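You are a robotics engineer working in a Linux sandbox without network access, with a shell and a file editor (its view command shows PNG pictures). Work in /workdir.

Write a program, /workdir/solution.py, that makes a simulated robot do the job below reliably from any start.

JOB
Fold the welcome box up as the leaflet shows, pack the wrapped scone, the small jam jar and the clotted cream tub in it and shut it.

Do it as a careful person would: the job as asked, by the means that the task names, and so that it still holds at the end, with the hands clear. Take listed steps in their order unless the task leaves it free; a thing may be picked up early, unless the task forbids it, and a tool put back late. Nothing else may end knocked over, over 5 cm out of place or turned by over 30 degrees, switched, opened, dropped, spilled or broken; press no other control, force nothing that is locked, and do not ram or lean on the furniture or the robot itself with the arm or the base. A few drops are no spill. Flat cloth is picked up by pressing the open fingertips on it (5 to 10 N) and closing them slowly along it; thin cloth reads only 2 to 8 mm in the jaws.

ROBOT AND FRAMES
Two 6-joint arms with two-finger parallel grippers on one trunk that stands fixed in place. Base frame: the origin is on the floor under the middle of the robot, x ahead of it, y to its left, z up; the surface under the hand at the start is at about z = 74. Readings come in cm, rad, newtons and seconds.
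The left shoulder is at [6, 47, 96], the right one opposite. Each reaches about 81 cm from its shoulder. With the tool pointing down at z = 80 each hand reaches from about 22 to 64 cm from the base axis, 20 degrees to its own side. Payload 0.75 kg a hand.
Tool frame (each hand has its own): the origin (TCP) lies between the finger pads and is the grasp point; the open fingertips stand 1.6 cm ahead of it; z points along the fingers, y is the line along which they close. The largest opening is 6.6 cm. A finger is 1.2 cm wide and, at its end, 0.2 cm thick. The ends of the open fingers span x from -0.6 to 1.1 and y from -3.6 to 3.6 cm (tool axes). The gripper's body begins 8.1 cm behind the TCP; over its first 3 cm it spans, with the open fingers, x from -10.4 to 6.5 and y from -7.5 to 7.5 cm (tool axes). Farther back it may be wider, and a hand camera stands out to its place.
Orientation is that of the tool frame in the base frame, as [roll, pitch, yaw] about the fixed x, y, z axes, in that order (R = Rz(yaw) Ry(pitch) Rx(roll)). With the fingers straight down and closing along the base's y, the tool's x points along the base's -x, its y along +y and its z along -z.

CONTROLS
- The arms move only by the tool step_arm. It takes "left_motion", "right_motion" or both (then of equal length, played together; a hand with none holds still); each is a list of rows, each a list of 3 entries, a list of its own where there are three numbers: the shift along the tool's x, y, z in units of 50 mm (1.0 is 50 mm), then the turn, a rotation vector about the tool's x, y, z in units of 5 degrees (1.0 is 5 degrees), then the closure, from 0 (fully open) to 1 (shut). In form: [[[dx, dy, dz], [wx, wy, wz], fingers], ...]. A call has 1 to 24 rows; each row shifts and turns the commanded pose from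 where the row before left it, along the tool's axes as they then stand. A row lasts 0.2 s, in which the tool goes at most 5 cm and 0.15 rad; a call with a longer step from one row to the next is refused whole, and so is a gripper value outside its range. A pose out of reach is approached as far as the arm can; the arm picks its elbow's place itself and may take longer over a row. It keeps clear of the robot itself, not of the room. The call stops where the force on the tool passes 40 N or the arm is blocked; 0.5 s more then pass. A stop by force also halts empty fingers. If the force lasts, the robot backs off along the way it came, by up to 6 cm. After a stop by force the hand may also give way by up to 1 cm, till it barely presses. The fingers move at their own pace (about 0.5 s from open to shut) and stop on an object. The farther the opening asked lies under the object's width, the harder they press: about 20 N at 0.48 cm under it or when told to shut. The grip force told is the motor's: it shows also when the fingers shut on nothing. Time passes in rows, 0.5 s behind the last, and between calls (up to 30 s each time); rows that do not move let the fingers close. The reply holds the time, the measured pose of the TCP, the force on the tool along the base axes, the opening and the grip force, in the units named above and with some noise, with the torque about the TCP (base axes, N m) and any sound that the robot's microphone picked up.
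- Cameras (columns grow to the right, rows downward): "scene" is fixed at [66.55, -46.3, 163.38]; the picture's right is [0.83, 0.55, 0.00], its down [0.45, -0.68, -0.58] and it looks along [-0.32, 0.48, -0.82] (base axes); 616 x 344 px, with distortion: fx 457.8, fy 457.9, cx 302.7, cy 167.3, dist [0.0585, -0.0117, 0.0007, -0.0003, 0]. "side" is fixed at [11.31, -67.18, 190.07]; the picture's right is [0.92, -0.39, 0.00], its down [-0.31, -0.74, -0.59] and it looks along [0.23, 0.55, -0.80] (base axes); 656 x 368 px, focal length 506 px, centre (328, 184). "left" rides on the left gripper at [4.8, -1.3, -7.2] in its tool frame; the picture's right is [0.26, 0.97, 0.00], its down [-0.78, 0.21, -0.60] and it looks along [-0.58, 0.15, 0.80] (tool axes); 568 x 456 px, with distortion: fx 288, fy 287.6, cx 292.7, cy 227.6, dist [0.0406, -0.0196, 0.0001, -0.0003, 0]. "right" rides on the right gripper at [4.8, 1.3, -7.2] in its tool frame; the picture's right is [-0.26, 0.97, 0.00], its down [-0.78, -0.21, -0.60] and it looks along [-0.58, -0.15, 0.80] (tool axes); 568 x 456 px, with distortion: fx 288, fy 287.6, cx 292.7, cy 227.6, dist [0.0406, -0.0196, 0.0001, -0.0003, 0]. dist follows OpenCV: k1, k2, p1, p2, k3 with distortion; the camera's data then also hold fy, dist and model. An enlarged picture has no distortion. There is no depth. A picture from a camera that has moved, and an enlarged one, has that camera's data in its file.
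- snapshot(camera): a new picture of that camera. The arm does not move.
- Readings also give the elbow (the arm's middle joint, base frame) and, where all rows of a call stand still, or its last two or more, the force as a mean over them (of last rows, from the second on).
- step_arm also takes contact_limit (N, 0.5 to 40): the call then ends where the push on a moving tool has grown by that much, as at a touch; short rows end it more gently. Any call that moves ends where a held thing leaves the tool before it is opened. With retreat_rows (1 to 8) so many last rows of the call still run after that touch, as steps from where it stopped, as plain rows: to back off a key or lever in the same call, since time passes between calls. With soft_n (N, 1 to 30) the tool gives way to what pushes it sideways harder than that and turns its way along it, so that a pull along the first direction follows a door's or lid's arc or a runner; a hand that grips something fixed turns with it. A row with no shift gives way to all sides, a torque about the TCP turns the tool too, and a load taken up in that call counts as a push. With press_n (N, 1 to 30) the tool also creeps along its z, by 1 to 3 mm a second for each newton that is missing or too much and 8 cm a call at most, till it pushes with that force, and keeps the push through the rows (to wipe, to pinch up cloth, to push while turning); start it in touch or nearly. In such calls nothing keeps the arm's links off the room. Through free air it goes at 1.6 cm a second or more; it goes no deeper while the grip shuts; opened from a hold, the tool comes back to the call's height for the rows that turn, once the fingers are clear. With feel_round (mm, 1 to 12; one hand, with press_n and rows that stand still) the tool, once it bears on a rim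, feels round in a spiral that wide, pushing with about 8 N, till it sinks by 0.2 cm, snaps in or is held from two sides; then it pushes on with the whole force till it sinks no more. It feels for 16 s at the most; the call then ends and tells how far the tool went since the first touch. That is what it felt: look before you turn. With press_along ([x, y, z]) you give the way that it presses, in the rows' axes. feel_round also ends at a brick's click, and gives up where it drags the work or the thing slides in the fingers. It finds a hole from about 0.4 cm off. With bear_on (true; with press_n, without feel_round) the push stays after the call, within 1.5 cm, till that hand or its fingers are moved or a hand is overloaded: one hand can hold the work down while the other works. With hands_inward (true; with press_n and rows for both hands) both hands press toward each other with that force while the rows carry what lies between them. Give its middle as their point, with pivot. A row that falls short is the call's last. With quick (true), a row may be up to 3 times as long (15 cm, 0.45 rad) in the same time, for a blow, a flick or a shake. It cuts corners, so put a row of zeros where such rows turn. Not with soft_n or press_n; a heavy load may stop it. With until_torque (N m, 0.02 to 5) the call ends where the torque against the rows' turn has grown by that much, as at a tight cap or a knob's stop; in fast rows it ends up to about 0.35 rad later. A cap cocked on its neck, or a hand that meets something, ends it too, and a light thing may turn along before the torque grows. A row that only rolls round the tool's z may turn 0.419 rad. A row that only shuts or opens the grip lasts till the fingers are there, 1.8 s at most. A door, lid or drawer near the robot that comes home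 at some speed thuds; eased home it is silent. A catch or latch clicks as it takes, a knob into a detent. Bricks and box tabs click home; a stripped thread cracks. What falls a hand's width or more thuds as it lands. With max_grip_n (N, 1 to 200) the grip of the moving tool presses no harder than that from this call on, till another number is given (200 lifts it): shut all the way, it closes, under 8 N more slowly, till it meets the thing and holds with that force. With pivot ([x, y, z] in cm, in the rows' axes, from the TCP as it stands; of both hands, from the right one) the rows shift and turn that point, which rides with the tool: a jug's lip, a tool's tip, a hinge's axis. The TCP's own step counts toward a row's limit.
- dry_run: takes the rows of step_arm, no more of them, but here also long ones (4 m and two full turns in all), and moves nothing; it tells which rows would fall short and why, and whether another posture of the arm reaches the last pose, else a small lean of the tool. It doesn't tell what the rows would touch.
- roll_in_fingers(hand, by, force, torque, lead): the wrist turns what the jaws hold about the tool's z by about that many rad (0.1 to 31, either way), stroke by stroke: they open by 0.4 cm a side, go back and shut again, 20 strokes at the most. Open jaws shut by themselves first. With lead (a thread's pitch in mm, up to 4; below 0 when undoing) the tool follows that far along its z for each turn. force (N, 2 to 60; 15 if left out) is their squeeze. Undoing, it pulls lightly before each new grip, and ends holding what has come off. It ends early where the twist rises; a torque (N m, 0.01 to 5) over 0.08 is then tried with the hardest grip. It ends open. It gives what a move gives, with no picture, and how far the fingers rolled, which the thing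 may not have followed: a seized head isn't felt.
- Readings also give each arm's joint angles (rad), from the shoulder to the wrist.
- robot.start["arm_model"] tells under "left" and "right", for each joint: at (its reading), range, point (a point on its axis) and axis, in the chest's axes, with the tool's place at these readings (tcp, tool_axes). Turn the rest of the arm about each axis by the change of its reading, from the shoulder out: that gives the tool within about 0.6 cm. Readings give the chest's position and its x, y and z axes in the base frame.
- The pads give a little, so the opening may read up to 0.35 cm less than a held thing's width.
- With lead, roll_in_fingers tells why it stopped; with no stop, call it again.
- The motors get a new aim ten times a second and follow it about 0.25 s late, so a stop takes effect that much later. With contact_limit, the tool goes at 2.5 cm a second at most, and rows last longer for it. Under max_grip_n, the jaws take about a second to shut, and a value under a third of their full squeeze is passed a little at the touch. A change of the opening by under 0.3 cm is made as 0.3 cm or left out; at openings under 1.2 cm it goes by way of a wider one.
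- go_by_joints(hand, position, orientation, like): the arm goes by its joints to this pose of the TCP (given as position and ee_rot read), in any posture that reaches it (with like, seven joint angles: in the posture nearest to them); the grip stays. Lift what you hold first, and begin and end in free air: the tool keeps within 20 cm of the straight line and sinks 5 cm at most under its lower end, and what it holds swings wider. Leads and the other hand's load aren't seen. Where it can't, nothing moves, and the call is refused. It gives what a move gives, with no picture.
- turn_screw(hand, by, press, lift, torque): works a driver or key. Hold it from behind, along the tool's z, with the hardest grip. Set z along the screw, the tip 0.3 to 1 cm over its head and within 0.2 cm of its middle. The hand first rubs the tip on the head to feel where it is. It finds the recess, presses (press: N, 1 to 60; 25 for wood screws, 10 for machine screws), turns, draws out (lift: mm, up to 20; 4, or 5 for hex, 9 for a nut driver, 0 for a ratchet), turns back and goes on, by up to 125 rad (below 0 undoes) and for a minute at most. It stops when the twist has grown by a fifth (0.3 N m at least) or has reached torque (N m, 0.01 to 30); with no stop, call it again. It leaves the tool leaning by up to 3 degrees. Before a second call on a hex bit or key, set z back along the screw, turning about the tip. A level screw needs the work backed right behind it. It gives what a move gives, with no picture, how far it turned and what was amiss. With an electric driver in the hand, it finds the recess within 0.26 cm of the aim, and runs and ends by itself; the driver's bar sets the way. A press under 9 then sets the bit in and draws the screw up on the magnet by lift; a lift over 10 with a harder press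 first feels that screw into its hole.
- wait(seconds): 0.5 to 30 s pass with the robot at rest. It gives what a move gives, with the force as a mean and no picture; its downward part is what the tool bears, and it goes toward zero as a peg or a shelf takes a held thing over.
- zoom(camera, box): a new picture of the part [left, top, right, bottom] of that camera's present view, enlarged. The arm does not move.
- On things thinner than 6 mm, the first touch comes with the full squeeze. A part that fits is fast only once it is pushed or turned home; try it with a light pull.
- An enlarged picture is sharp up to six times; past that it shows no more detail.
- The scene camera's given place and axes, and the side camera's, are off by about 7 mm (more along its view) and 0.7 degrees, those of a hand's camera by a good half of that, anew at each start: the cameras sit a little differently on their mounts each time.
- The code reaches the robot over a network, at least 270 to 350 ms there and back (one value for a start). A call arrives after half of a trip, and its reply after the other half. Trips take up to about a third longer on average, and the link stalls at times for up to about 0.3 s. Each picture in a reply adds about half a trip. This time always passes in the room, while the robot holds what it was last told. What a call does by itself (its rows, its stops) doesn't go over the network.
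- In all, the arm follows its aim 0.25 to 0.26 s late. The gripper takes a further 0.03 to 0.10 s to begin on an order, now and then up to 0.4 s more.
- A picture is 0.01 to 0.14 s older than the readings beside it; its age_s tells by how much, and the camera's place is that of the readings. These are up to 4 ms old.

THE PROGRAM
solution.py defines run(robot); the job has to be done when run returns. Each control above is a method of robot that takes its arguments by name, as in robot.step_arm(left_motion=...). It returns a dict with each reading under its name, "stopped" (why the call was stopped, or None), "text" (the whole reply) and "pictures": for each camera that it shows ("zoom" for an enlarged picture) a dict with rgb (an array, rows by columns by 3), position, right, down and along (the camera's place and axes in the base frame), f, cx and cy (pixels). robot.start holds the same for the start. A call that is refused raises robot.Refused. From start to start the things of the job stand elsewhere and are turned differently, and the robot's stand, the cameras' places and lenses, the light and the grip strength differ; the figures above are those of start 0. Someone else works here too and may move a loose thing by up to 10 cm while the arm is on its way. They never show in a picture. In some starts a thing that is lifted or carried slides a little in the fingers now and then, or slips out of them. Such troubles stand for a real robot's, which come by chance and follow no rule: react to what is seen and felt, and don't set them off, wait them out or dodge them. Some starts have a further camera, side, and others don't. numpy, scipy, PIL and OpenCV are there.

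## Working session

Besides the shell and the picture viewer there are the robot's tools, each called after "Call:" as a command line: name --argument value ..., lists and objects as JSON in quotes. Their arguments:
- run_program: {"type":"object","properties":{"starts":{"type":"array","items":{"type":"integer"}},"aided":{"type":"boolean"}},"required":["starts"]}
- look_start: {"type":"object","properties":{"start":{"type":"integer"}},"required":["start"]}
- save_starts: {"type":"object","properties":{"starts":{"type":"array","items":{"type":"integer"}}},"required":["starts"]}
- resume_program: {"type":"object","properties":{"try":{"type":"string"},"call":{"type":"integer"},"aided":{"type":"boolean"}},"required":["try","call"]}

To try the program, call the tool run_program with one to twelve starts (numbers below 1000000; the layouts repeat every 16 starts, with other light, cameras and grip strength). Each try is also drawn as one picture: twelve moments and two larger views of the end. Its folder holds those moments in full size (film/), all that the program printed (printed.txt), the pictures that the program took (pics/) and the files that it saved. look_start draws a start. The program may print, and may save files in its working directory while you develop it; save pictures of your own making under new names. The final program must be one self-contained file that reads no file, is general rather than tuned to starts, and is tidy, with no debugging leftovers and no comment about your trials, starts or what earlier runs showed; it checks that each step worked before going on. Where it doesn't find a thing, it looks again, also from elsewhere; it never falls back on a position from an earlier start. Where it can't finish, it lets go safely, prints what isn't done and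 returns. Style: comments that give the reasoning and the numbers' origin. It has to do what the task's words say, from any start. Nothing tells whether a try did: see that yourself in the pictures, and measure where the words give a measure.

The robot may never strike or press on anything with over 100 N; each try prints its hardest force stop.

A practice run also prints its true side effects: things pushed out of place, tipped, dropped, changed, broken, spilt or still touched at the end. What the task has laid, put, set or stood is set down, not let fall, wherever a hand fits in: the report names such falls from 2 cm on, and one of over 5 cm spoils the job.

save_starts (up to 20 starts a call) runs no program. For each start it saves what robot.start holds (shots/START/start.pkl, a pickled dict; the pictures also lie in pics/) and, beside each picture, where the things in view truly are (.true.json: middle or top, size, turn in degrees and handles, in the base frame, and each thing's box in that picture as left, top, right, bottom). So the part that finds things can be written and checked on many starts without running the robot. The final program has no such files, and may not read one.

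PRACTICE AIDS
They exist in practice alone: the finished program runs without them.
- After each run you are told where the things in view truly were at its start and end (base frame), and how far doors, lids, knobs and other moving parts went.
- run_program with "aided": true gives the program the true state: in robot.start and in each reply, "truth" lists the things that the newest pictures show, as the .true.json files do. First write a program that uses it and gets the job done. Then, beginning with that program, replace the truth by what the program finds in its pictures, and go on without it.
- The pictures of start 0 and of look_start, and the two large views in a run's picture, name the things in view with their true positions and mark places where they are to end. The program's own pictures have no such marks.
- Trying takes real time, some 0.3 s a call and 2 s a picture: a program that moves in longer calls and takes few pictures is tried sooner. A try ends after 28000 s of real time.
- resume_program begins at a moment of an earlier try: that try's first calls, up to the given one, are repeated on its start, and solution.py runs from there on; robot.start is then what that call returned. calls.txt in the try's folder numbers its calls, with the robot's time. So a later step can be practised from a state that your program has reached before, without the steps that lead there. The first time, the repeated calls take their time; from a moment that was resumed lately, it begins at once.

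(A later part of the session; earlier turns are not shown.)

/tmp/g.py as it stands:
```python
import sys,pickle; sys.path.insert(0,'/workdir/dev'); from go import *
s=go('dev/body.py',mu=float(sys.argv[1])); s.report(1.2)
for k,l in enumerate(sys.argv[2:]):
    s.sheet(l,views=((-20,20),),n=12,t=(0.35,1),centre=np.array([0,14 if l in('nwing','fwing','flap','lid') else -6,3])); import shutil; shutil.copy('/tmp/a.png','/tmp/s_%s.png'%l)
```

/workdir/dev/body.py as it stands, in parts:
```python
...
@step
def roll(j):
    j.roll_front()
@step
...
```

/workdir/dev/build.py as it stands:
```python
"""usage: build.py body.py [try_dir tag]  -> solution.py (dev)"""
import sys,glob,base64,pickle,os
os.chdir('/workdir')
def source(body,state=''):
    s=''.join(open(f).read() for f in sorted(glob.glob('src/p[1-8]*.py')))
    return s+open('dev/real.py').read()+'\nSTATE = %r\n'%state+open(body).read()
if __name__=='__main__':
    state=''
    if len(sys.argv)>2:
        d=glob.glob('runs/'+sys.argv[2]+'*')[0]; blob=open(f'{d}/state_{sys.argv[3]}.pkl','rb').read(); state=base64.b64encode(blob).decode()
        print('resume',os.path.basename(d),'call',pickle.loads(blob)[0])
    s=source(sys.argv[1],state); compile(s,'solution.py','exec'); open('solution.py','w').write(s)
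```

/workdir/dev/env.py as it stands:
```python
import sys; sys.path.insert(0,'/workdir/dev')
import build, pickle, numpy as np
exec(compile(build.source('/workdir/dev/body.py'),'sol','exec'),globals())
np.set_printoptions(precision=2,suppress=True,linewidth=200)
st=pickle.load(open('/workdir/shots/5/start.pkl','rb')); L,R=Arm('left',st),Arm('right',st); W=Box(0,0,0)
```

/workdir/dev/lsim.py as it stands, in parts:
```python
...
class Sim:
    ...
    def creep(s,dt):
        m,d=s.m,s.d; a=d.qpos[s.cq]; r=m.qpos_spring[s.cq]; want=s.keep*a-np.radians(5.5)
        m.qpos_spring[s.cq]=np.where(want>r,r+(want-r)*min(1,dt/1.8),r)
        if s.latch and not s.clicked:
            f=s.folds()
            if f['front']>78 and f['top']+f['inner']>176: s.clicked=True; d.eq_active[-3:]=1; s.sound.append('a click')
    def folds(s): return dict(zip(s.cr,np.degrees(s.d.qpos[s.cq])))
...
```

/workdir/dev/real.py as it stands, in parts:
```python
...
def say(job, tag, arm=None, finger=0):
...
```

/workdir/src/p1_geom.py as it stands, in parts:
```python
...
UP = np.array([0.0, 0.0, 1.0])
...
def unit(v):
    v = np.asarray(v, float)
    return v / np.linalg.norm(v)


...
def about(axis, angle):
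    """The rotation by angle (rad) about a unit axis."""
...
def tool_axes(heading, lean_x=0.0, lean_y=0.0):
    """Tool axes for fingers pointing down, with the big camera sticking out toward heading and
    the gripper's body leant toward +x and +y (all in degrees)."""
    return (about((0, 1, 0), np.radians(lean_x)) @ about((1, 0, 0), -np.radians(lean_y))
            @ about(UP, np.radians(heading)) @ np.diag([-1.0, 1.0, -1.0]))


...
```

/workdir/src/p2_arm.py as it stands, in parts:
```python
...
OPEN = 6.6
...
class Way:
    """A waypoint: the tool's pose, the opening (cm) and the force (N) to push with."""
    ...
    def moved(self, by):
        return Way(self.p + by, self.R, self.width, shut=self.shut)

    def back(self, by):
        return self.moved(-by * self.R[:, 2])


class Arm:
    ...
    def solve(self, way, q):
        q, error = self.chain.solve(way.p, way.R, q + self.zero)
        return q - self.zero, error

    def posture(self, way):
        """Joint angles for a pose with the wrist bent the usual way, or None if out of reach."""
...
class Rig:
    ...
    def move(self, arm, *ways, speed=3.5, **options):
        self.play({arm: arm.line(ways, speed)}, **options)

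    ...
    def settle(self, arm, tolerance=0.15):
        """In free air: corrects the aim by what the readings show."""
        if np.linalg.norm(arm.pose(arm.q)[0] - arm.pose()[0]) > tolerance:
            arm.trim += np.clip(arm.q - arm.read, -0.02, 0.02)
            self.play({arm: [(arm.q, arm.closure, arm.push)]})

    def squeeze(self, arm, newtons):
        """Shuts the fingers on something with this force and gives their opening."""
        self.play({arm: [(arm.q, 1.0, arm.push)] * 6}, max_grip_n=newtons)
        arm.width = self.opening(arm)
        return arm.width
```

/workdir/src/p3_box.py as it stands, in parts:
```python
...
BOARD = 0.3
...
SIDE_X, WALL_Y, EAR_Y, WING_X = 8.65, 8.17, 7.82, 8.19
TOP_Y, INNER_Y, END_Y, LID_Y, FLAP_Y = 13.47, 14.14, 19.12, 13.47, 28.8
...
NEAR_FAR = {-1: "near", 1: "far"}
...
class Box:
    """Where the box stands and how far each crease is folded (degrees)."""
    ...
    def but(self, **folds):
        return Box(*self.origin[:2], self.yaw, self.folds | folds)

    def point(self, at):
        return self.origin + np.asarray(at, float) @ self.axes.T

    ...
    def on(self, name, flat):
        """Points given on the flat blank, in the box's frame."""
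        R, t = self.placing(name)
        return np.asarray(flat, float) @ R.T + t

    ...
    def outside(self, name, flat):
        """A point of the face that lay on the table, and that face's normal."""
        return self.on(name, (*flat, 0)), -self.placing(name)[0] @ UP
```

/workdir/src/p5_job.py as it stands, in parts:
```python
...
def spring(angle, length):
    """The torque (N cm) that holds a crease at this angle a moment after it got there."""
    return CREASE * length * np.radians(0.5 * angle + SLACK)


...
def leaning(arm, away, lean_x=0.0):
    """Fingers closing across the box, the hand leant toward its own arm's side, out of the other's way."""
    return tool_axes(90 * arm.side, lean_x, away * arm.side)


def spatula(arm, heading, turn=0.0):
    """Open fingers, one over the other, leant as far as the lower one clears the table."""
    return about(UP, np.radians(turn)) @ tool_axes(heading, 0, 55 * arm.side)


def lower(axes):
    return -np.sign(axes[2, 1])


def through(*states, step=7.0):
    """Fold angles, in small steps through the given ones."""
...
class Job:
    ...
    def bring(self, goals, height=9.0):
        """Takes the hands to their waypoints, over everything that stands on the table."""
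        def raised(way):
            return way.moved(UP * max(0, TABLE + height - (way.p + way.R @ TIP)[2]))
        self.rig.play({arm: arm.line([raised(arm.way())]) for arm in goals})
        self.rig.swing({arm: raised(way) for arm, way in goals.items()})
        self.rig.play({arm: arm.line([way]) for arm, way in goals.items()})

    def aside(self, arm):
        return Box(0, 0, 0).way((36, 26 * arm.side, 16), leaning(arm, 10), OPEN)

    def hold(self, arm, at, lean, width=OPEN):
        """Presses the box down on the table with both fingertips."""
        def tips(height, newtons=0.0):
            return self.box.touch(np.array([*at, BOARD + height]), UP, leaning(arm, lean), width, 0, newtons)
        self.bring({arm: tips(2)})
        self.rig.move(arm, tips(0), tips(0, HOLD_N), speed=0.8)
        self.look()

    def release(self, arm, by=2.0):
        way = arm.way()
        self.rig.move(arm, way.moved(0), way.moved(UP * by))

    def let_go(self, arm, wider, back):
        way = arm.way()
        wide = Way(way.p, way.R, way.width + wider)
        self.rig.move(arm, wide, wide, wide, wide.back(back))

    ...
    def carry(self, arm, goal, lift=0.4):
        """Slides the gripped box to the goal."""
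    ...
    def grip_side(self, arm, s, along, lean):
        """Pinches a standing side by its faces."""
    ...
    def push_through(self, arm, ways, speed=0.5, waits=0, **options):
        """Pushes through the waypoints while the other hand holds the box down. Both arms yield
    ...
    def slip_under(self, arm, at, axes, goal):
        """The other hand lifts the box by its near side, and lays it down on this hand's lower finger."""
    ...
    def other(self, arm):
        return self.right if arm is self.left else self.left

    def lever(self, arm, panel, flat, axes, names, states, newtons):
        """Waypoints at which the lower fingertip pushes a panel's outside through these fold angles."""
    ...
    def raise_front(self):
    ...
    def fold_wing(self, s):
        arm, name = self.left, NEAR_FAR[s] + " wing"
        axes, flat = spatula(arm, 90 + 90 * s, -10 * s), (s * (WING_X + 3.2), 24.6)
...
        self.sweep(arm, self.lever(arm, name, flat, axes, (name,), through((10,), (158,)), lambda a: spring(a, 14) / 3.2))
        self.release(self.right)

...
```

```bash
cd /workdir; cat src/p5_job.py
```

```text
# ---------------------------------------------------------------- the job

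HOLD_N = 17.0
GRIP_Z = 1.1
# A crease's stiffness (N cm / rad for each cm of its length). Held at an angle, it comes to
# rest at KEEP times that angle less SLACK degrees, within some seconds.
CREASE, KEEP, SLACK = 1.92, 0.623, 4.3
X, Y = np.eye(3)[:2]


def spring(angle, length):
    """The torque (N cm) that holds a crease at this angle a moment after it got there."""
    return CREASE * length * np.radians(0.5 * angle + SLACK)


def corner(axes):
    """How far the lower corner of a fingertip, 1 cm wide, lies under its middle."""
    return UP * 0.5 * abs(axes[2, 0])


def leaning(arm, away, lean_x=0.0):
    """Fingers closing across the box, the hand leant toward its own arm's side, out of the other's way."""
    return tool_axes(90 * arm.side, lean_x, away * arm.side)


def spatula(arm, heading, turn=0.0):
    """Open fingers, one over the other, leant as far as the lower one clears the table."""
    return about(UP, np.radians(turn)) @ tool_axes(heading, 0, 55 * arm.side)


def lower(axes):
    return -np.sign(axes[2, 1])


def through(*states, step=7.0):
    """Fold angles, in small steps through the given ones."""
    out = [np.array(states[0], float)]
    for a, b in zip(states, states[1:]):
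        count = int(np.abs(np.subtract(b, a)).sum() / step) + 1
        out += list(np.linspace(a, b, count + 1)[1:])
    return out


def over(xy, heading, lean, height, width=OPEN, shut=False):
    """Fingertips level on both sides of a point, the hand leant back from its heading."""
    R = about(UP, np.radians(heading)) @ tool_axes(0, -lean)
    return Way(np.array([*xy, TABLE + height]) - R @ TIP, R, width, shut=shut)


def bearing(arm, xy):
    to = np.asarray(xy) - arm.chain.points[1][:2]
    return np.degrees(np.arctan2(to[1], to[0]))


class Job:
    def __init__(self, robot):
        self.rig = Rig(robot)
        self.left, self.right = self.rig.arms
        self.box = None

    # ------------------------------------------------------------ coming, holding and going

    def bring(self, goals, height=9.0):
        """Takes the hands to their waypoints, over everything that stands on the table."""
        def raised(way):
            return way.moved(UP * max(0, TABLE + height - (way.p + way.R @ TIP)[2]))
        self.rig.play({arm: arm.line([raised(arm.way())]) for arm in goals})
        self.rig.swing({arm: raised(way) for arm, way in goals.items()})
        self.rig.play({arm: arm.line([way]) for arm, way in goals.items()})

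    def aside(self, arm):
        return Box(0, 0, 0).way((36, 26 * arm.side, 16), leaning(arm, 10), OPEN)

    def hold(self, arm, at, lean, width=OPEN):
        """Presses the box down on the table with both fingertips."""
        def tips(height, newtons=0.0):
            return self.box.touch(np.array([*at, BOARD + height]), UP, leaning(arm, lean), width, 0, newtons)
        self.bring({arm: tips(2)})
        self.rig.move(arm, tips(0), tips(0, HOLD_N), speed=0.8)
        self.look()

    def release(self, arm, by=2.0):
        way = arm.way()
        self.rig.move(arm, way.moved(0), way.moved(UP * by))

    def let_go(self, arm, wider, back):
        way = arm.way()
        wide = Way(way.p, way.R, way.width + wider)
        self.rig.move(arm, wide, wide, wide, wide.back(back))

    # ------------------------------------------------------------ moving the box

    def carry(self, arm, goal, lift=0.4):
        """Slides the gripped box to the goal."""
        start, way = self.box, arm.way()
        at, axes = start.local(way.p), start.axes.T @ way.R

        def held(f, height):
            box = Box(*(start.origin + f * (goal.origin - start.origin))[:2], start.yaw + f * (goal.yaw - start.yaw))
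            return Way(box.point(at) + UP * height, box.axes @ axes, way.width, shut=True)

        self.rig.move(arm, *[held(f, lift) for f in np.linspace(0, 1, 5)], held(1, 0), speed=1.2)
        self.box = Box(*goal.origin[:2], goal.yaw, start.folds)

    def tip_of(self, arm, finger):
        p, R = arm.pose()
        return self.box.local(p + R @ (TIP + (0, finger * self.rig.opening(arm) / 2, 0)))

    def grip_ear(self, s):
        """Pinches a flat back ear across its width, one fingertip in the slit beside the back wall.
        The slit is too narrow to aim at. So the fingers are set as a gauge, the outer one nudges
        the ear's edge, and the inner one, which is then over the slit, is let down."""
        arm = self.left
        for width in (4.83, 4.88, 4.78) * 2:
            def outer(x, z, tilt, newtons=0):
                return self.box.way((s * x, 9.6, z), tool_axes(-90 * s, s * tilt), width, 1, -UP * newtons)
            self.bring({arm: outer(14.3, 1, 5)})
            self.rig.move(arm, outer(14.3, 0, 5), outer(14.3, 0, 5, 4), speed=0.4)
            floor = self.tip_of(arm, 1)[2]
            self.rig.move(arm, outer(14.3, floor + 0.2, 5), outer(13.4, floor + 0.12, 5), speed=0.3)
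            x = s * self.tip_of(arm, 1)[0] - 0.3
            self.rig.move(arm, outer(x, floor, 5), outer(x, floor, 5, 3), outer(x, floor, 0, 6), speed=0.2)
            if self.tip_of(arm, -1)[2] < floor + 0.22 and abs(self.rig.squeeze(arm, 12) - 4.67) < 0.15:
                self.box = Box(*self.box.point((self.tip_of(arm, 1)[0] - s * 13.59, 0, 0))[:2], self.box.yaw, self.box.folds)
                return
            say(self, 'missed', arm, 1)
            self.release(arm)
            self.look()
        raise Trouble("the flat box could not be gripped")

    def grip_side(self, arm, s, along, lean):
        """Pinches a standing side by its faces."""
        name = NEAR_FAR[s] + " side"
        axes = leaning(arm, lean, s * (90 - self.box.folds[name]))
        way = self.box.way(self.box.on(name, (s * 11.5, along, BOARD / 2)), axes, 3.0)
        self.bring({arm: way.back(4.0)})
        self.rig.move(arm, way, speed=1.5)
        return self.rig.squeeze(arm, 12)

    # ------------------------------------------------------------ folding

    def tilt_side(self, s):
        """Turns the gripped ear, and the side with it, about the side's crease; the table holds the base level."""
        way, pivot = self.left.way(), self.box.point((s * SIDE_X, 0, AXIS_Z))
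        ways = []
        for angle in np.arange(0, 51, 5):
            turn = about(self.box.axes @ Y, -s * np.radians(angle))
            ways.append(Way(pivot + turn @ (way.p - pivot) + UP * 0.2 * min(1, angle / 20), turn @ way.R, way.width, shut=True))
        self.rig.move(self.left, *ways, speed=0.6)
        self.rig.rest(4)
        self.rig.move(self.left, *ways[:4:-1], speed=1.2)
        self.let_go(self.left, 0.6, 3.0)

    def sweep_ways(self, panel, edge, axes, start, end, length):
        """Waypoints that fold a raised panel with the inner face of an open finger, 1 cm beyond its edge."""
        _, _, crease, out = PANELS[panel]
        out = np.array([*out, 0.0])
        finger, radius = np.sign(axes[:, 1] @ out), (np.array(edge) - crease) @ out[:2]
        slope = np.degrees(np.arctan2(-axes[:, 2] @ out, -axes[2, 2])) + 4
        flat, ways = np.array([*edge, 0.0]), []
        for a in np.linspace(start, end, int((end - start) / 7) + 2):
            along, across = cosd(a) * out + sind(a) * UP, cosd(a) * UP - sind(a) * out
            b = max(a, 90 - slope)
            at = self.box.but(**{panel: a}).on(panel, flat) - 1.2 * (cosd(b) * out + sind(b) * UP)
            at[2] = max(at[2], 0.4 + corner(axes)[2])
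            torque = spring(a, length) * min(1, (a - start) / 25)
            ways.append(self.box.way(at, axes, OPEN, finger, across * torque / (radius - 0.6) - 2 * along * (a < 70)))
        return [ways[0].moved(self.box.axes @ out * 1.5)] + ways

    def push_through(self, arm, ways, speed=0.5, waits=0, **options):
        """Pushes through the waypoints while the other hand holds the box down. Both arms yield
        by about 0.3 cm a newton: the holding one leans against the push, and what both still
        give is measured and made up for."""
        holder, lag = self.other(arm), np.zeros(3)
        start, hold = holder.tip(), holder.push
        for part in [ways[k:k + 6] for k in range(0, len(ways), 6)] + [ways[-1:]] * waits:
            shift = (holder.tip() - start) * (1, 1, 0) + lag
            steps = arm.line([Way(way.p + shift, way.R, way.width, way.push) for way in part], speed)
            self.rig.play({arm: steps, holder: [(holder.q, holder.closure, hold - push * (1, 1, 0))
                                                for _, _, push in steps]}, **options)
            if len(part) == 1:
                self.rig.rest(1.5)
            lag += 0.6 * (part[-1].p + (holder.tip() - start) * (1, 1, 0) - arm.pose()[0])
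            lag /= max(1, np.linalg.norm(lag) / 1.0)
        say(self, 'pushed %s' % np.round(lag, 1), arm, lower(ways[-1].R))
        return hold

    def sweep(self, arm, ways, waits=3, back=10):
        holder, hold = self.other(arm), self.push_through(arm, ways, waits=waits)
        away = [way.moved(0) for way in ways[:-back:-2]]
        steps = arm.line(away + [away[-1].moved(UP * 3)], 2.0)
        self.rig.play({arm: steps, holder: [(holder.q, holder.closure, hold)]})

    def fold_side(self, s):
        name = NEAR_FAR[s] + " side"
        self.hold(self.right, (-2 * s, -2), 33)
        ways = self.sweep_ways(name, (13.78 * s, 2.5), leaning(self.left, 22), self.box.folds[name], 141, 15.6)
        self.bring({self.left: ways[0]})
        self.sweep(self.left, ways)
        self.release(self.right)

    def ear_ways(self, arm, s, e, end=137):
        """The ear is pushed low down, by the inner face of the outer finger: a push higher up
        would lean the side in, and the ear would dig into the wall that still lies flat."""
        name, ways = f"{NEAR_FAR[s]} {FRONT_BACK[e]} ear", []
        start = self.box.folds[name]
        for a, in through((start - 20,), (end,), step=10):
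            at, normal = self.box.but(**{name: a}).outside(name, (s * 9.9, e * (EAR_Y + 4.4)))
            axes = leaning(arm, 33, -s * 26 * max(0, -cosd(a)))
            ways.append(self.box.touch(at, normal, axes, 3.0, np.sign(s * axes[0, 1]), spring(a, 4.7) / 4.4 * (a > start)))
        return ways

    def fold_ears(self, e):
        arm, holder = (self.left, self.right) if e > 0 else (self.right, self.left)
        self.bring({arm: self.aside(arm)})
        self.hold(holder, (0, -3 * e), 25)
        for s in (-1, 1):
            ways = self.ear_ways(arm, s, e)
            self.bring({arm: ways[0]})
            self.sweep(arm, ways, 2, 8)
        self.release(holder)

    def slip_under(self, arm, at, axes, goal):
        """The other hand lifts the box by its near side, and lays it down on this hand's lower finger."""
        holder = self.other(arm)
        self.grip_side(holder, -1, 1.5 if holder is self.left else 5.8, 15)
        self.carry(holder, goal)
        self.look()
        down, way = holder.way(), self.box.way((*at, 0.6), axes, OPEN, lower(axes))
        # The blank sags by about 4 degrees, so the end to be got under is tipped up as well.
        tip_up = from_vector(self.box.axes @ np.radians((5 * np.sign(at[1]), -3, 0)))
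        self.rig.move(holder, Way(down.p + UP * 3.5, tip_up @ down.R, down.width, shut=True), speed=1.5)
        self.bring({arm: way.moved(-4.5 * unit(way.R[:, 2] * (1, 1, 0)))})
        self.rig.settle(arm)
        self.rig.move(arm, way, speed=1.5)
        say(self, 'under', arm, lower(axes)); self.rig.robot.snapshot(camera=arm.name) if type(self.rig.robot._r).__name__ != 'Sim' else 0
        self.rig.move(holder, down.moved(UP * 0.3), speed=1.0)
        self.let_go(holder, 2.5, 4)

    def other(self, arm):
        return self.right if arm is self.left else self.left

    def lever(self, arm, panel, flat, axes, names, states, newtons):
        """Waypoints at which the lower fingertip pushes a panel's outside through these fold angles."""
        ways = []
        for state in states:
            at, normal = self.box.but(**dict(zip(names, state))).outside(panel, flat)
            at[2] = max(at[2], 0.6)
            ways.append(self.box.touch(at, normal, axes, OPEN, lower(axes), newtons(*state)))
        return ways

    def raise_front(self):
        arm, axes, flat = self.right, spatula(self.right, 180), (0, -(INNER_Y + 3.3))
        self.slip_under(arm, flat, axes, Box(38, 5, 0))
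        self.hold(self.left, (0, 4.2), 30, 0.0)
        ways = self.lever(arm, "inner", flat, axes, ("front", "top", "inner"),
                          through((3, 1, 1), (30, 14, 14), (55, 30, 30), (72, 42, 42), step=12),
                          lambda front, top, inner: spring(inner, 16.5) / 3.3)
        self.sweep(arm, ways)

    def roll_front(self):
        arm, ways, now = self.right, [], self.box.folds
        start = (now["front"] - 8, (now["top"] + now["inner"]) / 2 - 4)
        for front, roll in through(start, (62, 33), (80, 45), (88, 60), (90, 75), (90, 90), step=6):
            box = self.box.but(front=front, top=roll, inner=roll)
            at, normal = box.outside("inner", (0, -(INNER_Y + 4.0)))
            span = at - box.outside("front", (0, -(WALL_Y + 1.5)))[0]
            axes = tool_axes(0, 0, -min(52, np.degrees(np.arctan2(span[2], span[1]))))
            ways.append(self.box.way(at + X * 2, axes, min(OPEN, np.linalg.norm(span)), 1, Y * 2))
        self.bring({arm: ways[0].back(1.5)}, 13)
        self.push_through(arm, ways, max_grip_n=30)
        self.rig.squeeze(arm, 20)
        say(self, 'squeezed', arm, 1)
        self.let_go(arm, 2.5, 6)
        self.release(self.left)
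        self.bring({self.left: self.aside(self.left), arm: self.aside(arm)})

    def fold_wing(self, s):
        arm, name = self.left, NEAR_FAR[s] + " wing"
        axes, flat = spatula(arm, 90 + 90 * s, -10 * s), (s * (WING_X + 3.2), 24.6)
        self.slip_under(arm, flat, axes, Box(36.5 - 2 * s, -11, 0))
        self.hold(self.right, (-1.5 * s, 20), 30)
        self.sweep(arm, self.lever(arm, name, flat, axes, (name,), through((10,), (158,)), lambda a: spring(a, 14) / 3.2))
        self.release(self.right)

    def fold_flap(self):
        arm, axes, flat = self.left, spatula(self.left, 0), (0, FLAP_Y + 2.9)
        self.slip_under(arm, flat, axes, Box(36.5, -11, 0))
        self.hold(self.right, (0, 18.5), 30)
        self.sweep(arm, self.lever(arm, "flap", flat, axes, ("flap",), through((10,), (172,)), lambda a: spring(a, 15.4) / 2.9))
        self.release(self.right)

    def raise_lid(self):
        arm, axes, flat = self.left, spatula(self.left, 0), (0, FLAP_Y - 2.0)
        self.slip_under(arm, flat, axes, Box(36.5, -11, 0))
        self.hold(self.right, (0, 0), 33)
        self.sweep(arm, self.lever(arm, "lid", flat, axes, ("back", "lid"), through((1, 1), (62, 44), step=5), lambda a, b: spring(b, 16.4) / 13))
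        self.release(self.right)

    def pick(self, arm, name, lean):
        at = self.items[name]
        way = over(at, bearing(arm, at), lean, GRIP_Z)
        self.bring({arm: way.moved(UP * 4)})
        self.rig.settle(arm)
        self.rig.move(arm, way, speed=1.0)
        return self.rig.squeeze(arm, 4)

    def put(self, arm, xy, heading, lean, floor, over_all):
        way = over(xy, heading, lean, floor + GRIP_Z + 0.15, arm.width, True)
        now = arm.way()
        self.rig.move(arm, Way(now.p + UP * over_all, now.R, now.width, shut=True), speed=1.5)
        self.rig.move(arm, Way(way.p + UP * over_all, way.R, way.width, shut=True), speed=2.5)
        self.rig.settle(arm)
        self.rig.move(arm, way, speed=0.8)
        wide = Way(way.p, way.R, min(OPEN, way.width + 1.0))
        self.rig.move(arm, wide, wide, wide, wide.moved(UP * over_all), speed=1.5)
```

```bash
cd /workdir; python3 dev/build.py dev/body.py
```

```text
(no output)
```

Call:
run_program --starts '[5]' --aided true

```text
start 5: the program crashed; ended at 448 s after 216 calls; force stops 0; side effects: cream tea box is still touched; cream tea box front is still touched; cream tea box inner is still touched; picture: runs/041_start5/film.png
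truly, at the start (base frame, cm): welcome box middle [44.8, 3.0, 74.1], turned -6.0 degrees; wrapped scone middle [61.6, -16.2, 75.5], turned 135.0 degrees; welcome box inside top [44.8, 3.2, 74.3], turned -6.0 degrees; small jam jar middle [44.7, -21.6, 75.6], turned 63.0 degrees; clotted cream tub middle [38.3, -30.2, 75.3], turned -17.0 degrees; welcome box left side middle [33.6, 4.3, 74.1], turned to -0.0 degrees (shut 90.0, open 0.0); welcome box left back ear middle [34.8, 15.0, 74.1], turned to 0.0 degrees (shut 90.0, open 0.0); welcome box back wall middle [46.0, 13.8, 74.1], turned to -0.0 degrees (shut 90.0, open 0.0); welcome box left front ear middle [32.4, -6.4, 74.1], turned to -0.0 degrees (shut 90.0, open 0.0); welcome box front wall middle [43.6, -7.7, 74.1], turned to -0.0 degrees (shut 90.0, open 0.0); welcome box inner wall middle [43.0, -13.6, 74.1], turned to -0.0 degrees (shut 90.0, open 0.0); welcome box left lid wing middle [37.0, 25.5, 74.1], turned to 0.0 degrees (shut 90.0, open 0.0); welcome box wall top middle [43.3, -10.7, 74.1], turned to -0.0 degrees (shut 90.0, open 0.0); welcome box lid middle [47.2, 24.0, 74.1], turned to 0.0 degrees (shut 90.0, open 0.0); welcome box right side middle [56.1, 1.8, 74.1], turned to -0.0 degrees (shut 90.0, open 0.0); welcome box right back ear middle [57.2, 12.5, 74.1], turned to 0.0 degrees (shut 90.0, open 0.0)
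truly, at the end (base frame, cm): welcome box middle [38.0, 5.4, 74.1], turned 0.0 degrees; wrapped scone middle [61.6, -16.2, 75.5], turned 135.0 degrees; welcome box inside top [38.0, 5.6, 74.3], turned 0.0 degrees; small jam jar middle [54.7, -24.9, 75.6], turned 53.0 degrees; clotted cream tub middle [54.3, -15.9, 75.3], turned -12.0 degrees; welcome box wall top middle [38.0, -1.7, 79.1], turned to 138.6 degrees (shut 90.0, open 0.0); welcome box inner wall middle [38.0, 0.0, 76.7], turned to -3.7 degrees (shut 90.0, open 0.0); welcome box front wall middle [38.0, -2.3, 76.8], turned to 99.9 degrees (shut 90.0, open 0.0); welcome box back wall middle [37.9, 16.2, 74.1], turned to 0.0 degrees (shut 90.0, open 0.0); welcome box right front ear middle [47.4, 0.5, 76.7], turned to 170.1 degrees (shut 90.0, open 0.0); welcome box left back ear middle [30.9, 13.5, 77.7], turned to 82.6 degrees (shut 90.0, open 0.0); welcome box right back ear middle [45.2, 13.7, 77.8], turned to 80.2 degrees (shut 90.0, open 0.0); welcome box right side middle [47.9, 5.4, 76.5], turned to 62.6 degrees (shut 90.0, open 0.0); welcome box left side middle [28.3, 5.3, 76.6], turned to 66.5 degrees (shut 90.0, open 0.0); welcome box left front ear middle [28.7, 0.4, 76.8], turned to 170.9 degrees (shut 90.0, open 0.0); welcome box lid middle [37.9, 26.5, 74.1], turned to -0.0 degrees (shut 90.0, open 0.0)
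truly, parts that move: welcome box left side turns from 90 (shut) to 0 (open) degrees: -0 at the start, -0.3 to 145.2 on the way, 66.5 at the end; welcome box left back ear turns from 90 (shut) to 0 (open) degrees: 0 at the start, -25 to 146.4 on the way, 82.6 at the end; welcome box back wall turns from 90 (shut) to 0 (open) degrees: -0 at the start, -0.6 to 0.6 on the way, 0 at the end; welcome box left front ear turns from 90 (shut) to 0 (open) degrees: -0 at the start, -25 to 171.2 on the way, 170.9 at the end; welcome box front wall turns from 90 (shut) to 0 (open) degrees: -0 at the start, -0 to 108.1 on the way, 99.9 at the end; welcome box inner wall turns from 90 (shut) to 0 (open) degrees: -0 at the start, -3.7 to 12.1 on the way, -3.7 at the end; welcome box left lid wing turns from 90 (shut) to 0 (open) degrees: 0 at the start, 0 to 0.8 on the way, 0.8 at the end; welcome box wall top turns from 90 (shut) to 0 (open) degrees: -0 at the start, -0 to 138.6 on the way, 138.6 at the end
t0) ns=80 nw~1 nfe=139 nbe=-10 fs=79 fw~1 ffe=-1 fbe=-1
pushed [-0.2 -0.3 -0.1] tip[2.83, -4.82, 1.01] F[7, 7, -7] w3.13 box(38.2 5.5 0.9 t0) ns=80 nw~1 nfe=81 nbe=-10 fs=74 fw~1 ffe=141 fbe=-1
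END fears  box(38.2 5.5 1.0 t0) ns=80 nw~1 nfe=81 nbe=-10 fs=74 fw~1 ffe=83 fbe=-1
[bears call 144 t=298]
pushed [ 0.3  0.3 -0. ] tip[-3.09, 4.83, 0.88] F[3, -1, 1] w2.98 box(38.3 5.5 1.0 t0) ns=81 nw~1 nfe=79 nbe=142 fs=74 fw~1 ffe=82 fbe=-1
pushed [0.1 0.  0. ] tip[2.89, 4.94, 1.15] F[4, -4, -7] w2.99 box(38.3 5.5 1.0 t0) ns=80 nw~1 nfe=79 nbe=83 fs=73 fw~1 ffe=81 fbe=138
END bears  box(38.3 5.5 1.0 t0) ns=80 nw~1 nfe=79 nbe=83 fs=74 fw~1 ffe=80 fbe=81
[front call 174 t=358]
under tip[0.15, -17.18, 0.23] F[-7, -5, 4] w6.60 box(38.1 4.9 -0.1 t7) ns=72 nw=1 nfe=79 nbe=83 fs=74 fw~1 ffe=80 fbe=80
pushed [-0.1  0.2  0.9] tip[0.07, -6.53, 7.34] F[2, -1, 4] w6.58 box(38.0 5.4 0.0 t0) front=102 top=8 inner=4 ns=68 nw~1 nfe=133 nbe=83 fs=67 fw~1 ffe=131 fbe=80
END front  box(38.0 5.4 0.0 t0) front=58 top=1 inner=1 ns=69 nw~1 nfe=81 nbe=83 fs=67 fw~1 ffe=83 fbe=80
[roll call 206 t=419]
pushed [-0.  -0.5 -0.9] tip[1.98, -5.61, 3.12] F[-9, -9, 17] w2.12 box(38.0 5.4 0.2 t0) front=100 top=138 inner=-4 ns=66 nw~1 nfe=171 nbe=83 fs=63 fw~1 ffe=170 fbe=80
squeezed tip[1.98, -5.63, 3.12] F[-7, -8, 17] w2.11 box(38.0 5.4 0.2 t0) front=100 top=139 inner=-4 ns=66 nw~1 nfe=171 nbe=83 fs=63 fw~1 ffe=170 fbe=80
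Traceback (most recent call last):
  File "solution.py", line 880, in run
    true_look(j); j.at = f.__name__; mark(j, j.at); f(j); say(j, 'END ' + j.at)
                                                    ~^^^
  File "solution.py", line 864, in roll
    j.roll_front()
    ~~~~~~~~~~~~^^
  File "solution.py", line 679, in roll_front
    self.let_go(arm, 2.5, 6)
    ~~~~~~~~~~~^^^^^^^^^^^^^
  File "solution.py", line 494, in let_go
    self.rig.move(arm, wide, wide, wide, wide.back(back))
    ~~~~~~~~~~~~~^^^^^^^^^^^^^^^^^^^^^^^^^^^^^^^^^^^^^^^^
  File "solution.py", line 287, in move
    self.play({arm: arm.line(ways, speed)}, **options)
                    ~~~~~~~~^^^^^^^^^^^^^
  File "solution.py", line 209, in line
    raise Trouble(f"the {self.name} hand cannot reach {np.round(way.p).tolist()}")
<run_path>.Trouble: the right hand cannot reach [40.0, -1.0, 82.0]
```

```bash
cd /workdir; head -30 runs/041_start5/printed.txt; ls runs/041_start5/film runs/041_start5/pics
```

```text
[park call 0 t=0]
jar 3.96
tub 4.94
END park  box(44.8 3.0 -6.2 t0) 
[near call 23 t=46]
missed tip[-13.21, 9.46, 0.28] F[-10, 8, 13] w4.85 box(44.9 3.0 -6.2 t0) 
pushed [-0.4 -0.4  0.1] tip[-5.51, 2.61, 2.76] F[-3, 3, 2] w6.46 box(39.1 5.0 0.0 t0) ns=144 nfe=-22 nbe=-22 fs=1 fw~1
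END near  box(39.2 5.1 0.0 t0) ns=86 nfe=-10 nbe=-10 fs=1 fw~1
[far call 62 t=127]
pushed [0.7 0.2 0.5] tip[0.04, 2.41, 2.61] F[-5, 6, 8] w6.49 box(34.8 5.0 3.0 t0) ns=84 nw~1 nfe=-10 nbe=-10 fs=135 fw~1 ffe=-1 fbe=-1
END far  box(34.8 5.1 3.0 t0) ns=84 nw~1 nfe=-10 nbe=-10 fs=80 fw=1 ffe=-1 fbe=-1
[fears call 104 t=220]
pushed [ 0.2 -0.4 -0.1] tip[-2.49, -4.75, 0.94] F[-5, -3, 0] w3.14 box(38.2 5.5 0.8 t0) ns=80 nw~1 nfe=139 nbe=-10 fs=79 fw~1 ffe=-1 fbe=-1
pushed [-0.2 -0.3 -0.1] tip[2.83, -4.82, 1.01] F[7, 7, -7] w3.13 box(38.2 5.5 0.9 t0) ns=80 nw~1 nfe=81 nbe=-10 fs=74 fw~1 ffe=141 fbe=-1
END fears  box(38.2 5.5 1.0 t0) ns=80 nw~1 nfe=81 nbe=-10 fs=74 fw~1 ffe=83 fbe=-1
[bears call 144 t=298]
pushed [ 0.3  0.3 -0. ] tip[-3.09, 4.83, 0.88] F[3, -1, 1] w2.98 box(38.3 5.5 1.0 t0) ns=81 nw~1 nfe=79 nbe=142 fs=74 fw~1 ffe=82 fbe=-1
pushed [0.1 0.  0. ] tip[2.89, 4.94, 1.15] F[4, -4, -7] w2.99 box(38.3 5.5 1.0 t0) ns=80 nw~1 nfe=79 nbe=83 fs=73 fw~1 ffe=81 fbe=138
END bears  box(38.3 5.5 1.0 t0) ns=80 nw~1 nfe=79 nbe=83 fs=74 fw~1 ffe=80 fbe=81
[front call 174 t=358]
under tip[0.15, -17.18, 0.23] F[-7, -5, 4] w6.60 box(38.1 4.9 -0.1 t7) ns=72 nw=1 nfe=79 nbe=83 fs=74 fw~1 ffe=80 fbe=80
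pushed [-0.1  0.2  0.9] tip[0.07, -6.53, 7.34] F[2, -1, 4] w6.58 box(38.0 5.4 0.0 t0) front=102 top=8 inner=4 ns=68 nw~1 nfe=133 nbe=83 fs=67 fw~1 ffe=131 fbe=80
END front  box(38.0 5.4 0.0 t0) front=58 top=1 inner=1 ns=69 nw~1 nfe=81 nbe=83 fs=67 fw~1 ffe=83 fbe=80
[roll call 206 t=419]
pushed [-0.  -0.5 -0.9] tip[1.98, -5.61, 3.12] F[-9, -9, 17] w2.12 box(38.0 5.4 0.2 t0) front=100 top=138 inner=-4 ns=66 nw~1 nfe=171 nbe=83 fs=63 fw~1 ffe=170 fbe=80
squeezed tip[1.98, -5.63, 3.12] F[-7, -8, 17] w2.11 box(38.0 5.4 0.2 t0) front=100 top=139 inner=-4 ns=66 nw~1 nfe=171 nbe=83 fs=63 fw~1 ffe=170 fbe=80
Traceback (most recent call last):
runs/041_start5/film:
00_0s.png
01_26s.png
02_50s.png
03_73s.png
04_98s.png
05_127s.png
06_152s.png
07_191s.png
08_241s.png
09_304s.png
10_376s.png
11_448s.png

runs/041_start5/pics:
000_left.json
000_left.png
000_right.json
000_right.png
000_scene.json
000_scene.png
000_side.json
000_side.png
229_right.json
229_right.png
```

View /workdir/runs/041_start5/film.png

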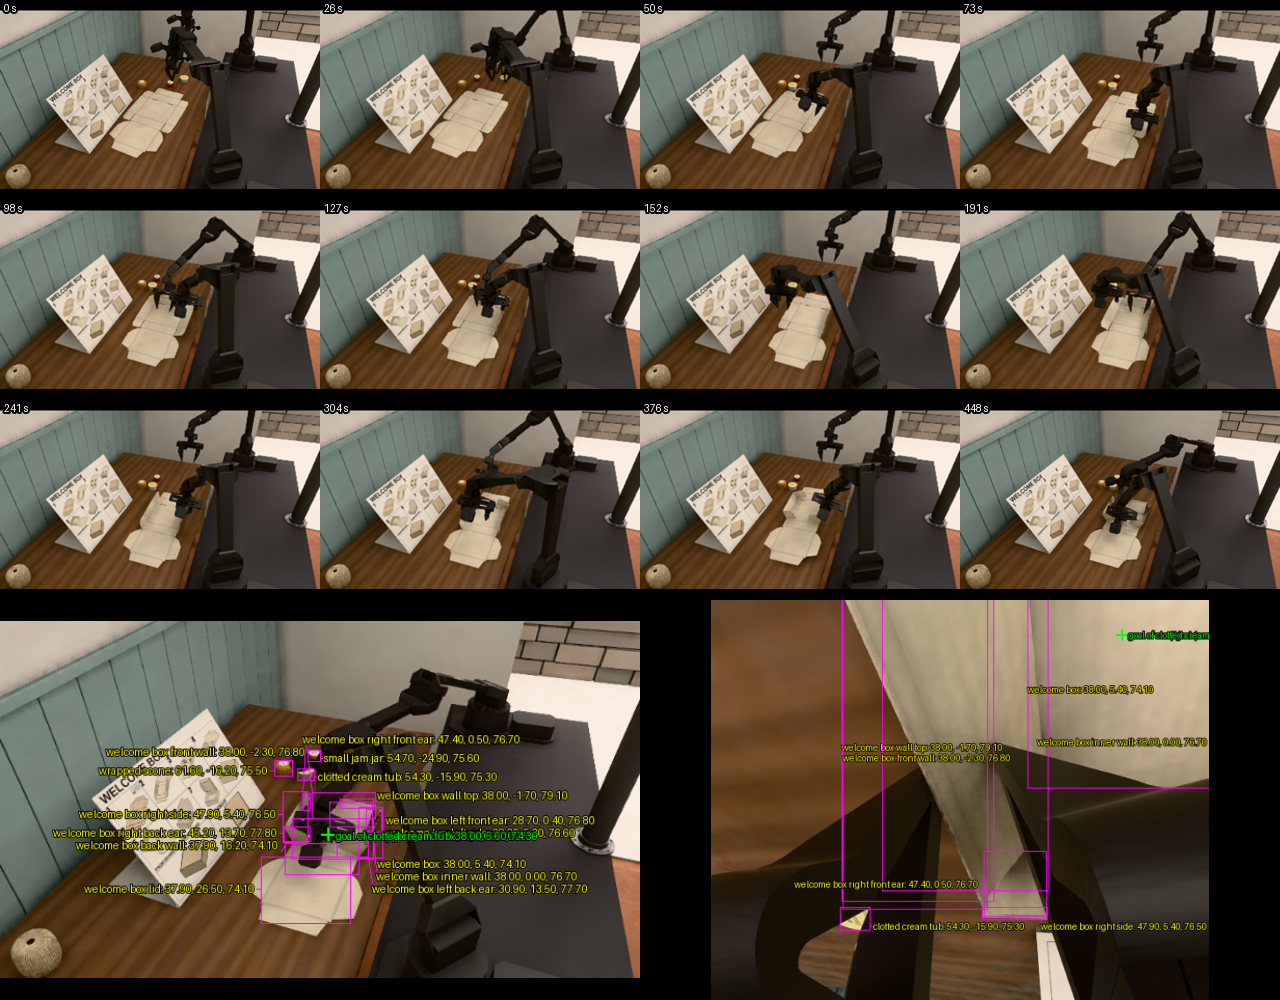

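```bash
cd /workdir; python3 - <<'E'
import re
s=open('dev/lsim.py').read()
s=s.replace("m.qpos_spring[s.cq]=np.where(want>r,r+(want-r)*min(1,dt/1.8),r)","m.qpos_spring[s.cq]=r+(np.clip(r,want,np.maximum(0,a+.022))-r)*min(1,dt/1.8)")
open('dev/lsim.py','w').write(s)
s=open('src/p5_job.py').read()
old=s[s.index("    def grip_side("):s.index("    # ------------------------------------------------------------ folding")]
new='''    def grip_side(self, arm, s, along, lean):
        """Pinches a standing side by its faces and holds it upright: a crease that is pulled open,
        if only by the box's weight, stays open."""
        name = NEAR_FAR[s] + " side"

        def pinch(angle, width, shut=False):
            return self.box.way(self.box.but(**{name: angle}).on(name, (s * 11.5, along, BOARD / 2)),
                                leaning(arm, lean, s * (90 - angle)), width, shut=shut)

        way = pinch(self.box.folds[name], 3.0)
        self.bring({arm: way.back(4.0)})
        self.rig.move(arm, way, speed=1.5)
        width = self.rig.squeeze(arm, 12)
        self.rig.move(arm, pinch(90, width, True), speed=1.0)
        return width

'''
s=s.replace(old,new)
old=s[s.index("    def slip_under("):s.index("    def other(")]
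new='''    def slip_under(self, arm, at, axes, goal):
        """The other hand lifts one end of the box by its near side, and lays it down on this hand's lower finger."""
        holder = self.other(arm)
        self.grip_side(holder, -1, -2.0 if holder is self.left else 5.8, 15)
        self.carry(holder, goal)
        self.look()
        down, way = holder.way(), self.box.way((*at, 0.6), axes, OPEN, lower(axes))
        end = np.sign(at[1])
        pivot, tip_up = self.box.point((0, -end * WALL_Y, 0)), about(self.box.axes @ X, end * np.radians(9))
        self.rig.move(holder, Way(pivot + tip_up @ (down.p - pivot) + UP * 0.3, tip_up @ down.R, down.width, shut=True), speed=1.5)
        self.bring({arm: way.moved(-4.5 * unit(way.R[:, 2] * (1, 1, 0)))})
        self.rig.settle(arm)
        self.rig.move(arm, way, speed=1.5)
        say(self, 'under', arm, lower(axes)); self.rig.robot.snapshot(camera=arm.name) if type(self.rig.robot._r).__name__ != 'Sim' else 0
        self.rig.move(holder, down.moved(0), speed=1.0)
        self.let_go(holder, 2.5, 4)

'''
s=s.replace(old,new)
old=s[s.index("    def raise_front("):s.index("    def fold_wing(")]
new='''    def raise_front(self):
        """Pushed at its end, the front would fold at its first crease only. So the inner wall is
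        pinched and turned up, which bends the front into a hook, and then the wall is raised."""
        arm, flat = self.right, (0, -(INNER_Y + 2.8))

        def pinch(front, roll, width, shut=False):
            at = self.box.but(front=front, top=roll, inner=roll).on("inner", (*flat, BOARD / 2))
            axes = tool_axes(180, 0, front + 2 * roll - 90)
            return self.box.way(at, axes, width, 0 if shut else lower(spatula(arm, 180)), shut=shut)

        self.slip_under(arm, flat, spatula(arm, 180), Box(38, -1, 0))
        self.hold(self.left, (0, 5), 30, 0.0)
        self.rig.move(arm, pinch(15, 10, OPEN), pinch(15, 10, 0.8), speed=0.8)
        width = self.rig.squeeze(arm, 25)
        say(self, 'pinched', arm)
        self.push_through(arm, [pinch(*state, width, True) for state in through((15, 10), (8, 61))], waits=3)
        self.push_through(arm, [pinch(*state, width, True) for state in through((8, 61), (60, 35))], waits=3)
        self.rig.move(arm, pinch(40, 35, width, True), speed=1.0)
        self.let_go(arm, 2.5, 4)

    def roll_front(self):
        """The lower fingertip brings the wall upright while the hook passes under the upper one, which then closes it."""
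        arm, now = self.right, self.box.folds
        roll, axes = (now["top"] + now["inner"]) / 2, tool_axes(0, 0, -55)
        ways = self.lever(arm, "front", (0, -(WALL_Y + 4.5)), axes, ("front",), through((now["front"] - 8,), (90,)),
                          lambda a: spring(a, 17.3) / 4.5 * (a > now["front"]))
        self.bring({arm: ways[0].moved(-4 * self.box.axes @ Y)}, 13)
        self.rig.move(arm, ways[0], speed=1.0)
        self.push_through(arm, ways)
        ways = []
        for roll, in through((roll - 6,), (90,), step=5):
            box = self.box.but(front=90, top=roll, inner=roll)
            wall = box.outside("front", (0, -(WALL_Y + np.interp(roll, (35, 75), (4.5, 1.5)))))[0]
            span = box.outside("inner", (0, -(INNER_Y + 4.0)))[0] - wall
            axes = tool_axes(0, 0, -np.degrees(np.arctan2(span[2], span[1])))
            ways.append(self.box.way(wall, axes, min(OPEN, np.linalg.norm(span)), -1, Y * 2))
        self.rig.move(arm, self.box.way(self.box.but(front=90).outside("front", (0, -(WALL_Y + 4.5)))[0], tool_axes(0, 0, -47), OPEN, -1, Y * 4), speed=0.5)
        self.push_through(arm, ways, max_grip_n=30)
        self.rig.squeeze(arm, 20)
        say(self, 'squeezed', arm, 1)
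        self.let_go(arm, 2.5, 6)
        self.release(self.left)
        self.bring({self.left: self.aside(self.left), arm: self.aside(arm)})

'''
s=s.replace(old,new)
s=s.replace("self.box.folds[name], 141, 15.6)","self.box.folds[name], 143, 15.6)")
open('src/p5_job.py','w').write(s)
s=open('dev/body.py').read()
s=s.replace("def roll(j):\n    j.roll_front()","def roll(j):\n    j.roll_front()")
open('dev/body.py','w').write(s)
E
python3 /tmp/g.py 1.5 front roll 2>&1 | cut -c1-420
```

```text
END park  box(44.8 3.0 -6.0 ) 
pushed [ 0.8  0.5 -0.4] tip[-6.04, 2.23, 2.81] F[-30, 17, 23] w6.68 box(40.4 4.9 -0.3 ) ns=138 nfe=-18 nbe=-19 fs=1
END near  box(40.5 4.9 -0.3 ) ns=80
pushed [-0.9 -0.2 -0.4] tip[-0.41, 2.47, 2.78] F[15, -2, 19] w6.67 box(34.4 5.0 2.3 ) ns=80 fs=134 ffe=-10 fbe=-11
END far  box(34.2 5.1 3.2 ) ns=80 fs=77
pushed [0.3 0.1 0.3] tip[-2.88, -4.84, 0.92] F[-17, -20, 9] w3.00 box(38.4 5.2 0.6 ) ns=81 nfe=139 fs=78
pushed [-0.5  0.3 -0. ] tip[2.97, -4.92, 1.11] F[17, 13, -10] w3.00 box(38.3 5.2 0.6 ) ns=80 nfe=80 fs=79 ffe=138
END fears  box(38.3 5.2 0.6 ) ns=80 nfe=80 fs=78 ffe=80
pushed [ 0.3 -0.1  0.2] tip[-2.84, 4.79, 0.92] F[-15, 14, 9] w3.00 box(38.4 5.1 0.7 ) ns=81 nfe=80 nbe=139 fs=78 ffe=80
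pushed [-0.3 -0.3  0. ] tip[2.96, 4.94, 1.09] F[16, -8, -9] w3.00 box(38.3 5.1 0.7 ) ns=80 nfe=80 nbe=80 fs=79 ffe=80 fbe=138
END bears  box(38.4 5.1 0.7 ) ns=80 nfe=80 nbe=80 fs=78 ffe=80 fbe=80
under tip[0.1, -17.76, 0.55] F[-13, -8, 12] w6.60 box(38.0 -0.1 1.2 ) front=2 top=2 inner=2 ns=83 nfe=80 nbe=80 fs=78 fw=1 ffe=80 fbe=80
pinched tip[-0.05, -16.0, 3.6] F[5, 3, 7] w0.27 box(38.1 -0.4 1.7 ) front=18 top=8 inner=7 ns=80 nfe=80 nbe=80 fs=78 ffe=80 fbe=80
TROUBLE the right hand cannot reach [38.0, -16.0, 80.0]
sim 230 s real 11 s
  park:  || GAPS  
  near: left finger1 | table 18N, left finger1 | near back ear 8N, back | left finger-1 10N, left finger-1 | near back ear 13N, left finger-1 | table 6N, base | right finger-1 9N, base | right finger1 20N, left finger1 | near side 20N || GAPS  j4 0.39
  far: left finger-1 | near side 5N, left finger1 | near side 8N, left finger1 | table 14N, far back ear | left finger1 11N, back | left finger-1 11N, far back ear | left finger-1 10N, base | right finger1 6N, base | right finger-1 17N, far side | left finger-1 15N || GAPS leaflet | left rail 1.0, left d405 | right finger1 0.8 j4 0.45
  fears: left finger1 | near side 7N, left finger-1 | near side 5N, base | left finger1 6N, base | left finger-1 6N, near front ear | right finger-1 3N, far front ear | right finger1 3N || GAPS left rail | platform 0.6 j4 0.22
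  bears: base | right finger1 6N, base | right finger-1 6N, left finger1 | near back ear 3N, far back ear | left finger-1 3N || GAPS  j4 0.24
  front: left finger1 | near side 9N, left finger-1 | near side 6N, inner | right finger1 8N, base | left finger1 5N, base | left finger-1 5N, inner | right finger-1 5N || GAPS  
Traceback (most recent call last):
  File "/tmp/g.py", line 4, in <module>
    s.sheet(l,views=((-20,20),),n=12,t=(0.35,1),centre=np.array([0,14 if l in('nwing','fwing','flap','lid') else -6,3])); import shutil; shutil.copy('/tmp/a.png','/tmp/s_%s.png'%l)
    ~~~~~~~^^^^^^^^^^^^^^^^^^^^^^^^^^^^^^^^^^^^^^^^^^^^^^^^^^^^^^^^^^^^^^^^^^^^^^^^^^^^^^^^^^^^^^^^^^^^^^^^^^^^^^^^^^^^^
  File "/workdir/dev/lsim.py", line 159, in sheet
    F=[f for f in s.frames if f[0].startswith(label)]; F=[F[int(i)] for i in np.linspace(t[0]*(len(F)-1),t[1]*(len(F)-1),n)]; bid=s.m.body('base').id
                                                          ~^^^^^^^^
IndexError: list index out of range
```

```bash
cd /workdir; cat > /tmp/t.py <<'E'
from env import *
print(np.degrees(R.chain.limits).round().tolist())
for bx in ((38,-1,0),(38,-4,0),(36.5,-8,0)):
 b=Box(*bx)
 for h in (180,0):
  print(bx,h); q=None
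  for front,roll in ((15,10),(13,25),(11,40),(8,61),(60,35)):
    at=b.but(front=front,top=roll,inner=roll).on('inner',(0,-(INNER_Y+2.8),.15)); w=b.way(at,tool_axes(h,0,front+2*roll-90),.3)
    q0=R.posture(w); 
    if q is None: q=q0
    q,e=R.solve(w,q); print('  ',front,roll,np.degrees(q).round(),round(e,2),None if q0 is None else np.degrees(q0).round())
E
PYTHONPATH=dev python3 /tmp/t.py
```

```text
Traceback (most recent call last):
  File "/tmp/t.py", line 1, in <module>
    from env import *
  File "/workdir/dev/env.py", line 3, in <module>
    exec(compile(build.source('/workdir/dev/body.py'),'sol','exec'),globals())
    ~~~~^^^^^^^^^^^^^^^^^^^^^^^^^^^^^^^^^^^^^^^^^^^^^^^^^^^^^^^^^^^^^^^^^^^^^^
  File "sol", line 1, in <module>
    import sys; sys.path.insert(0,'/workdir/dev')
    ^^^^^^^^^^
ModuleNotFoundError: No module named 'cv2'
```

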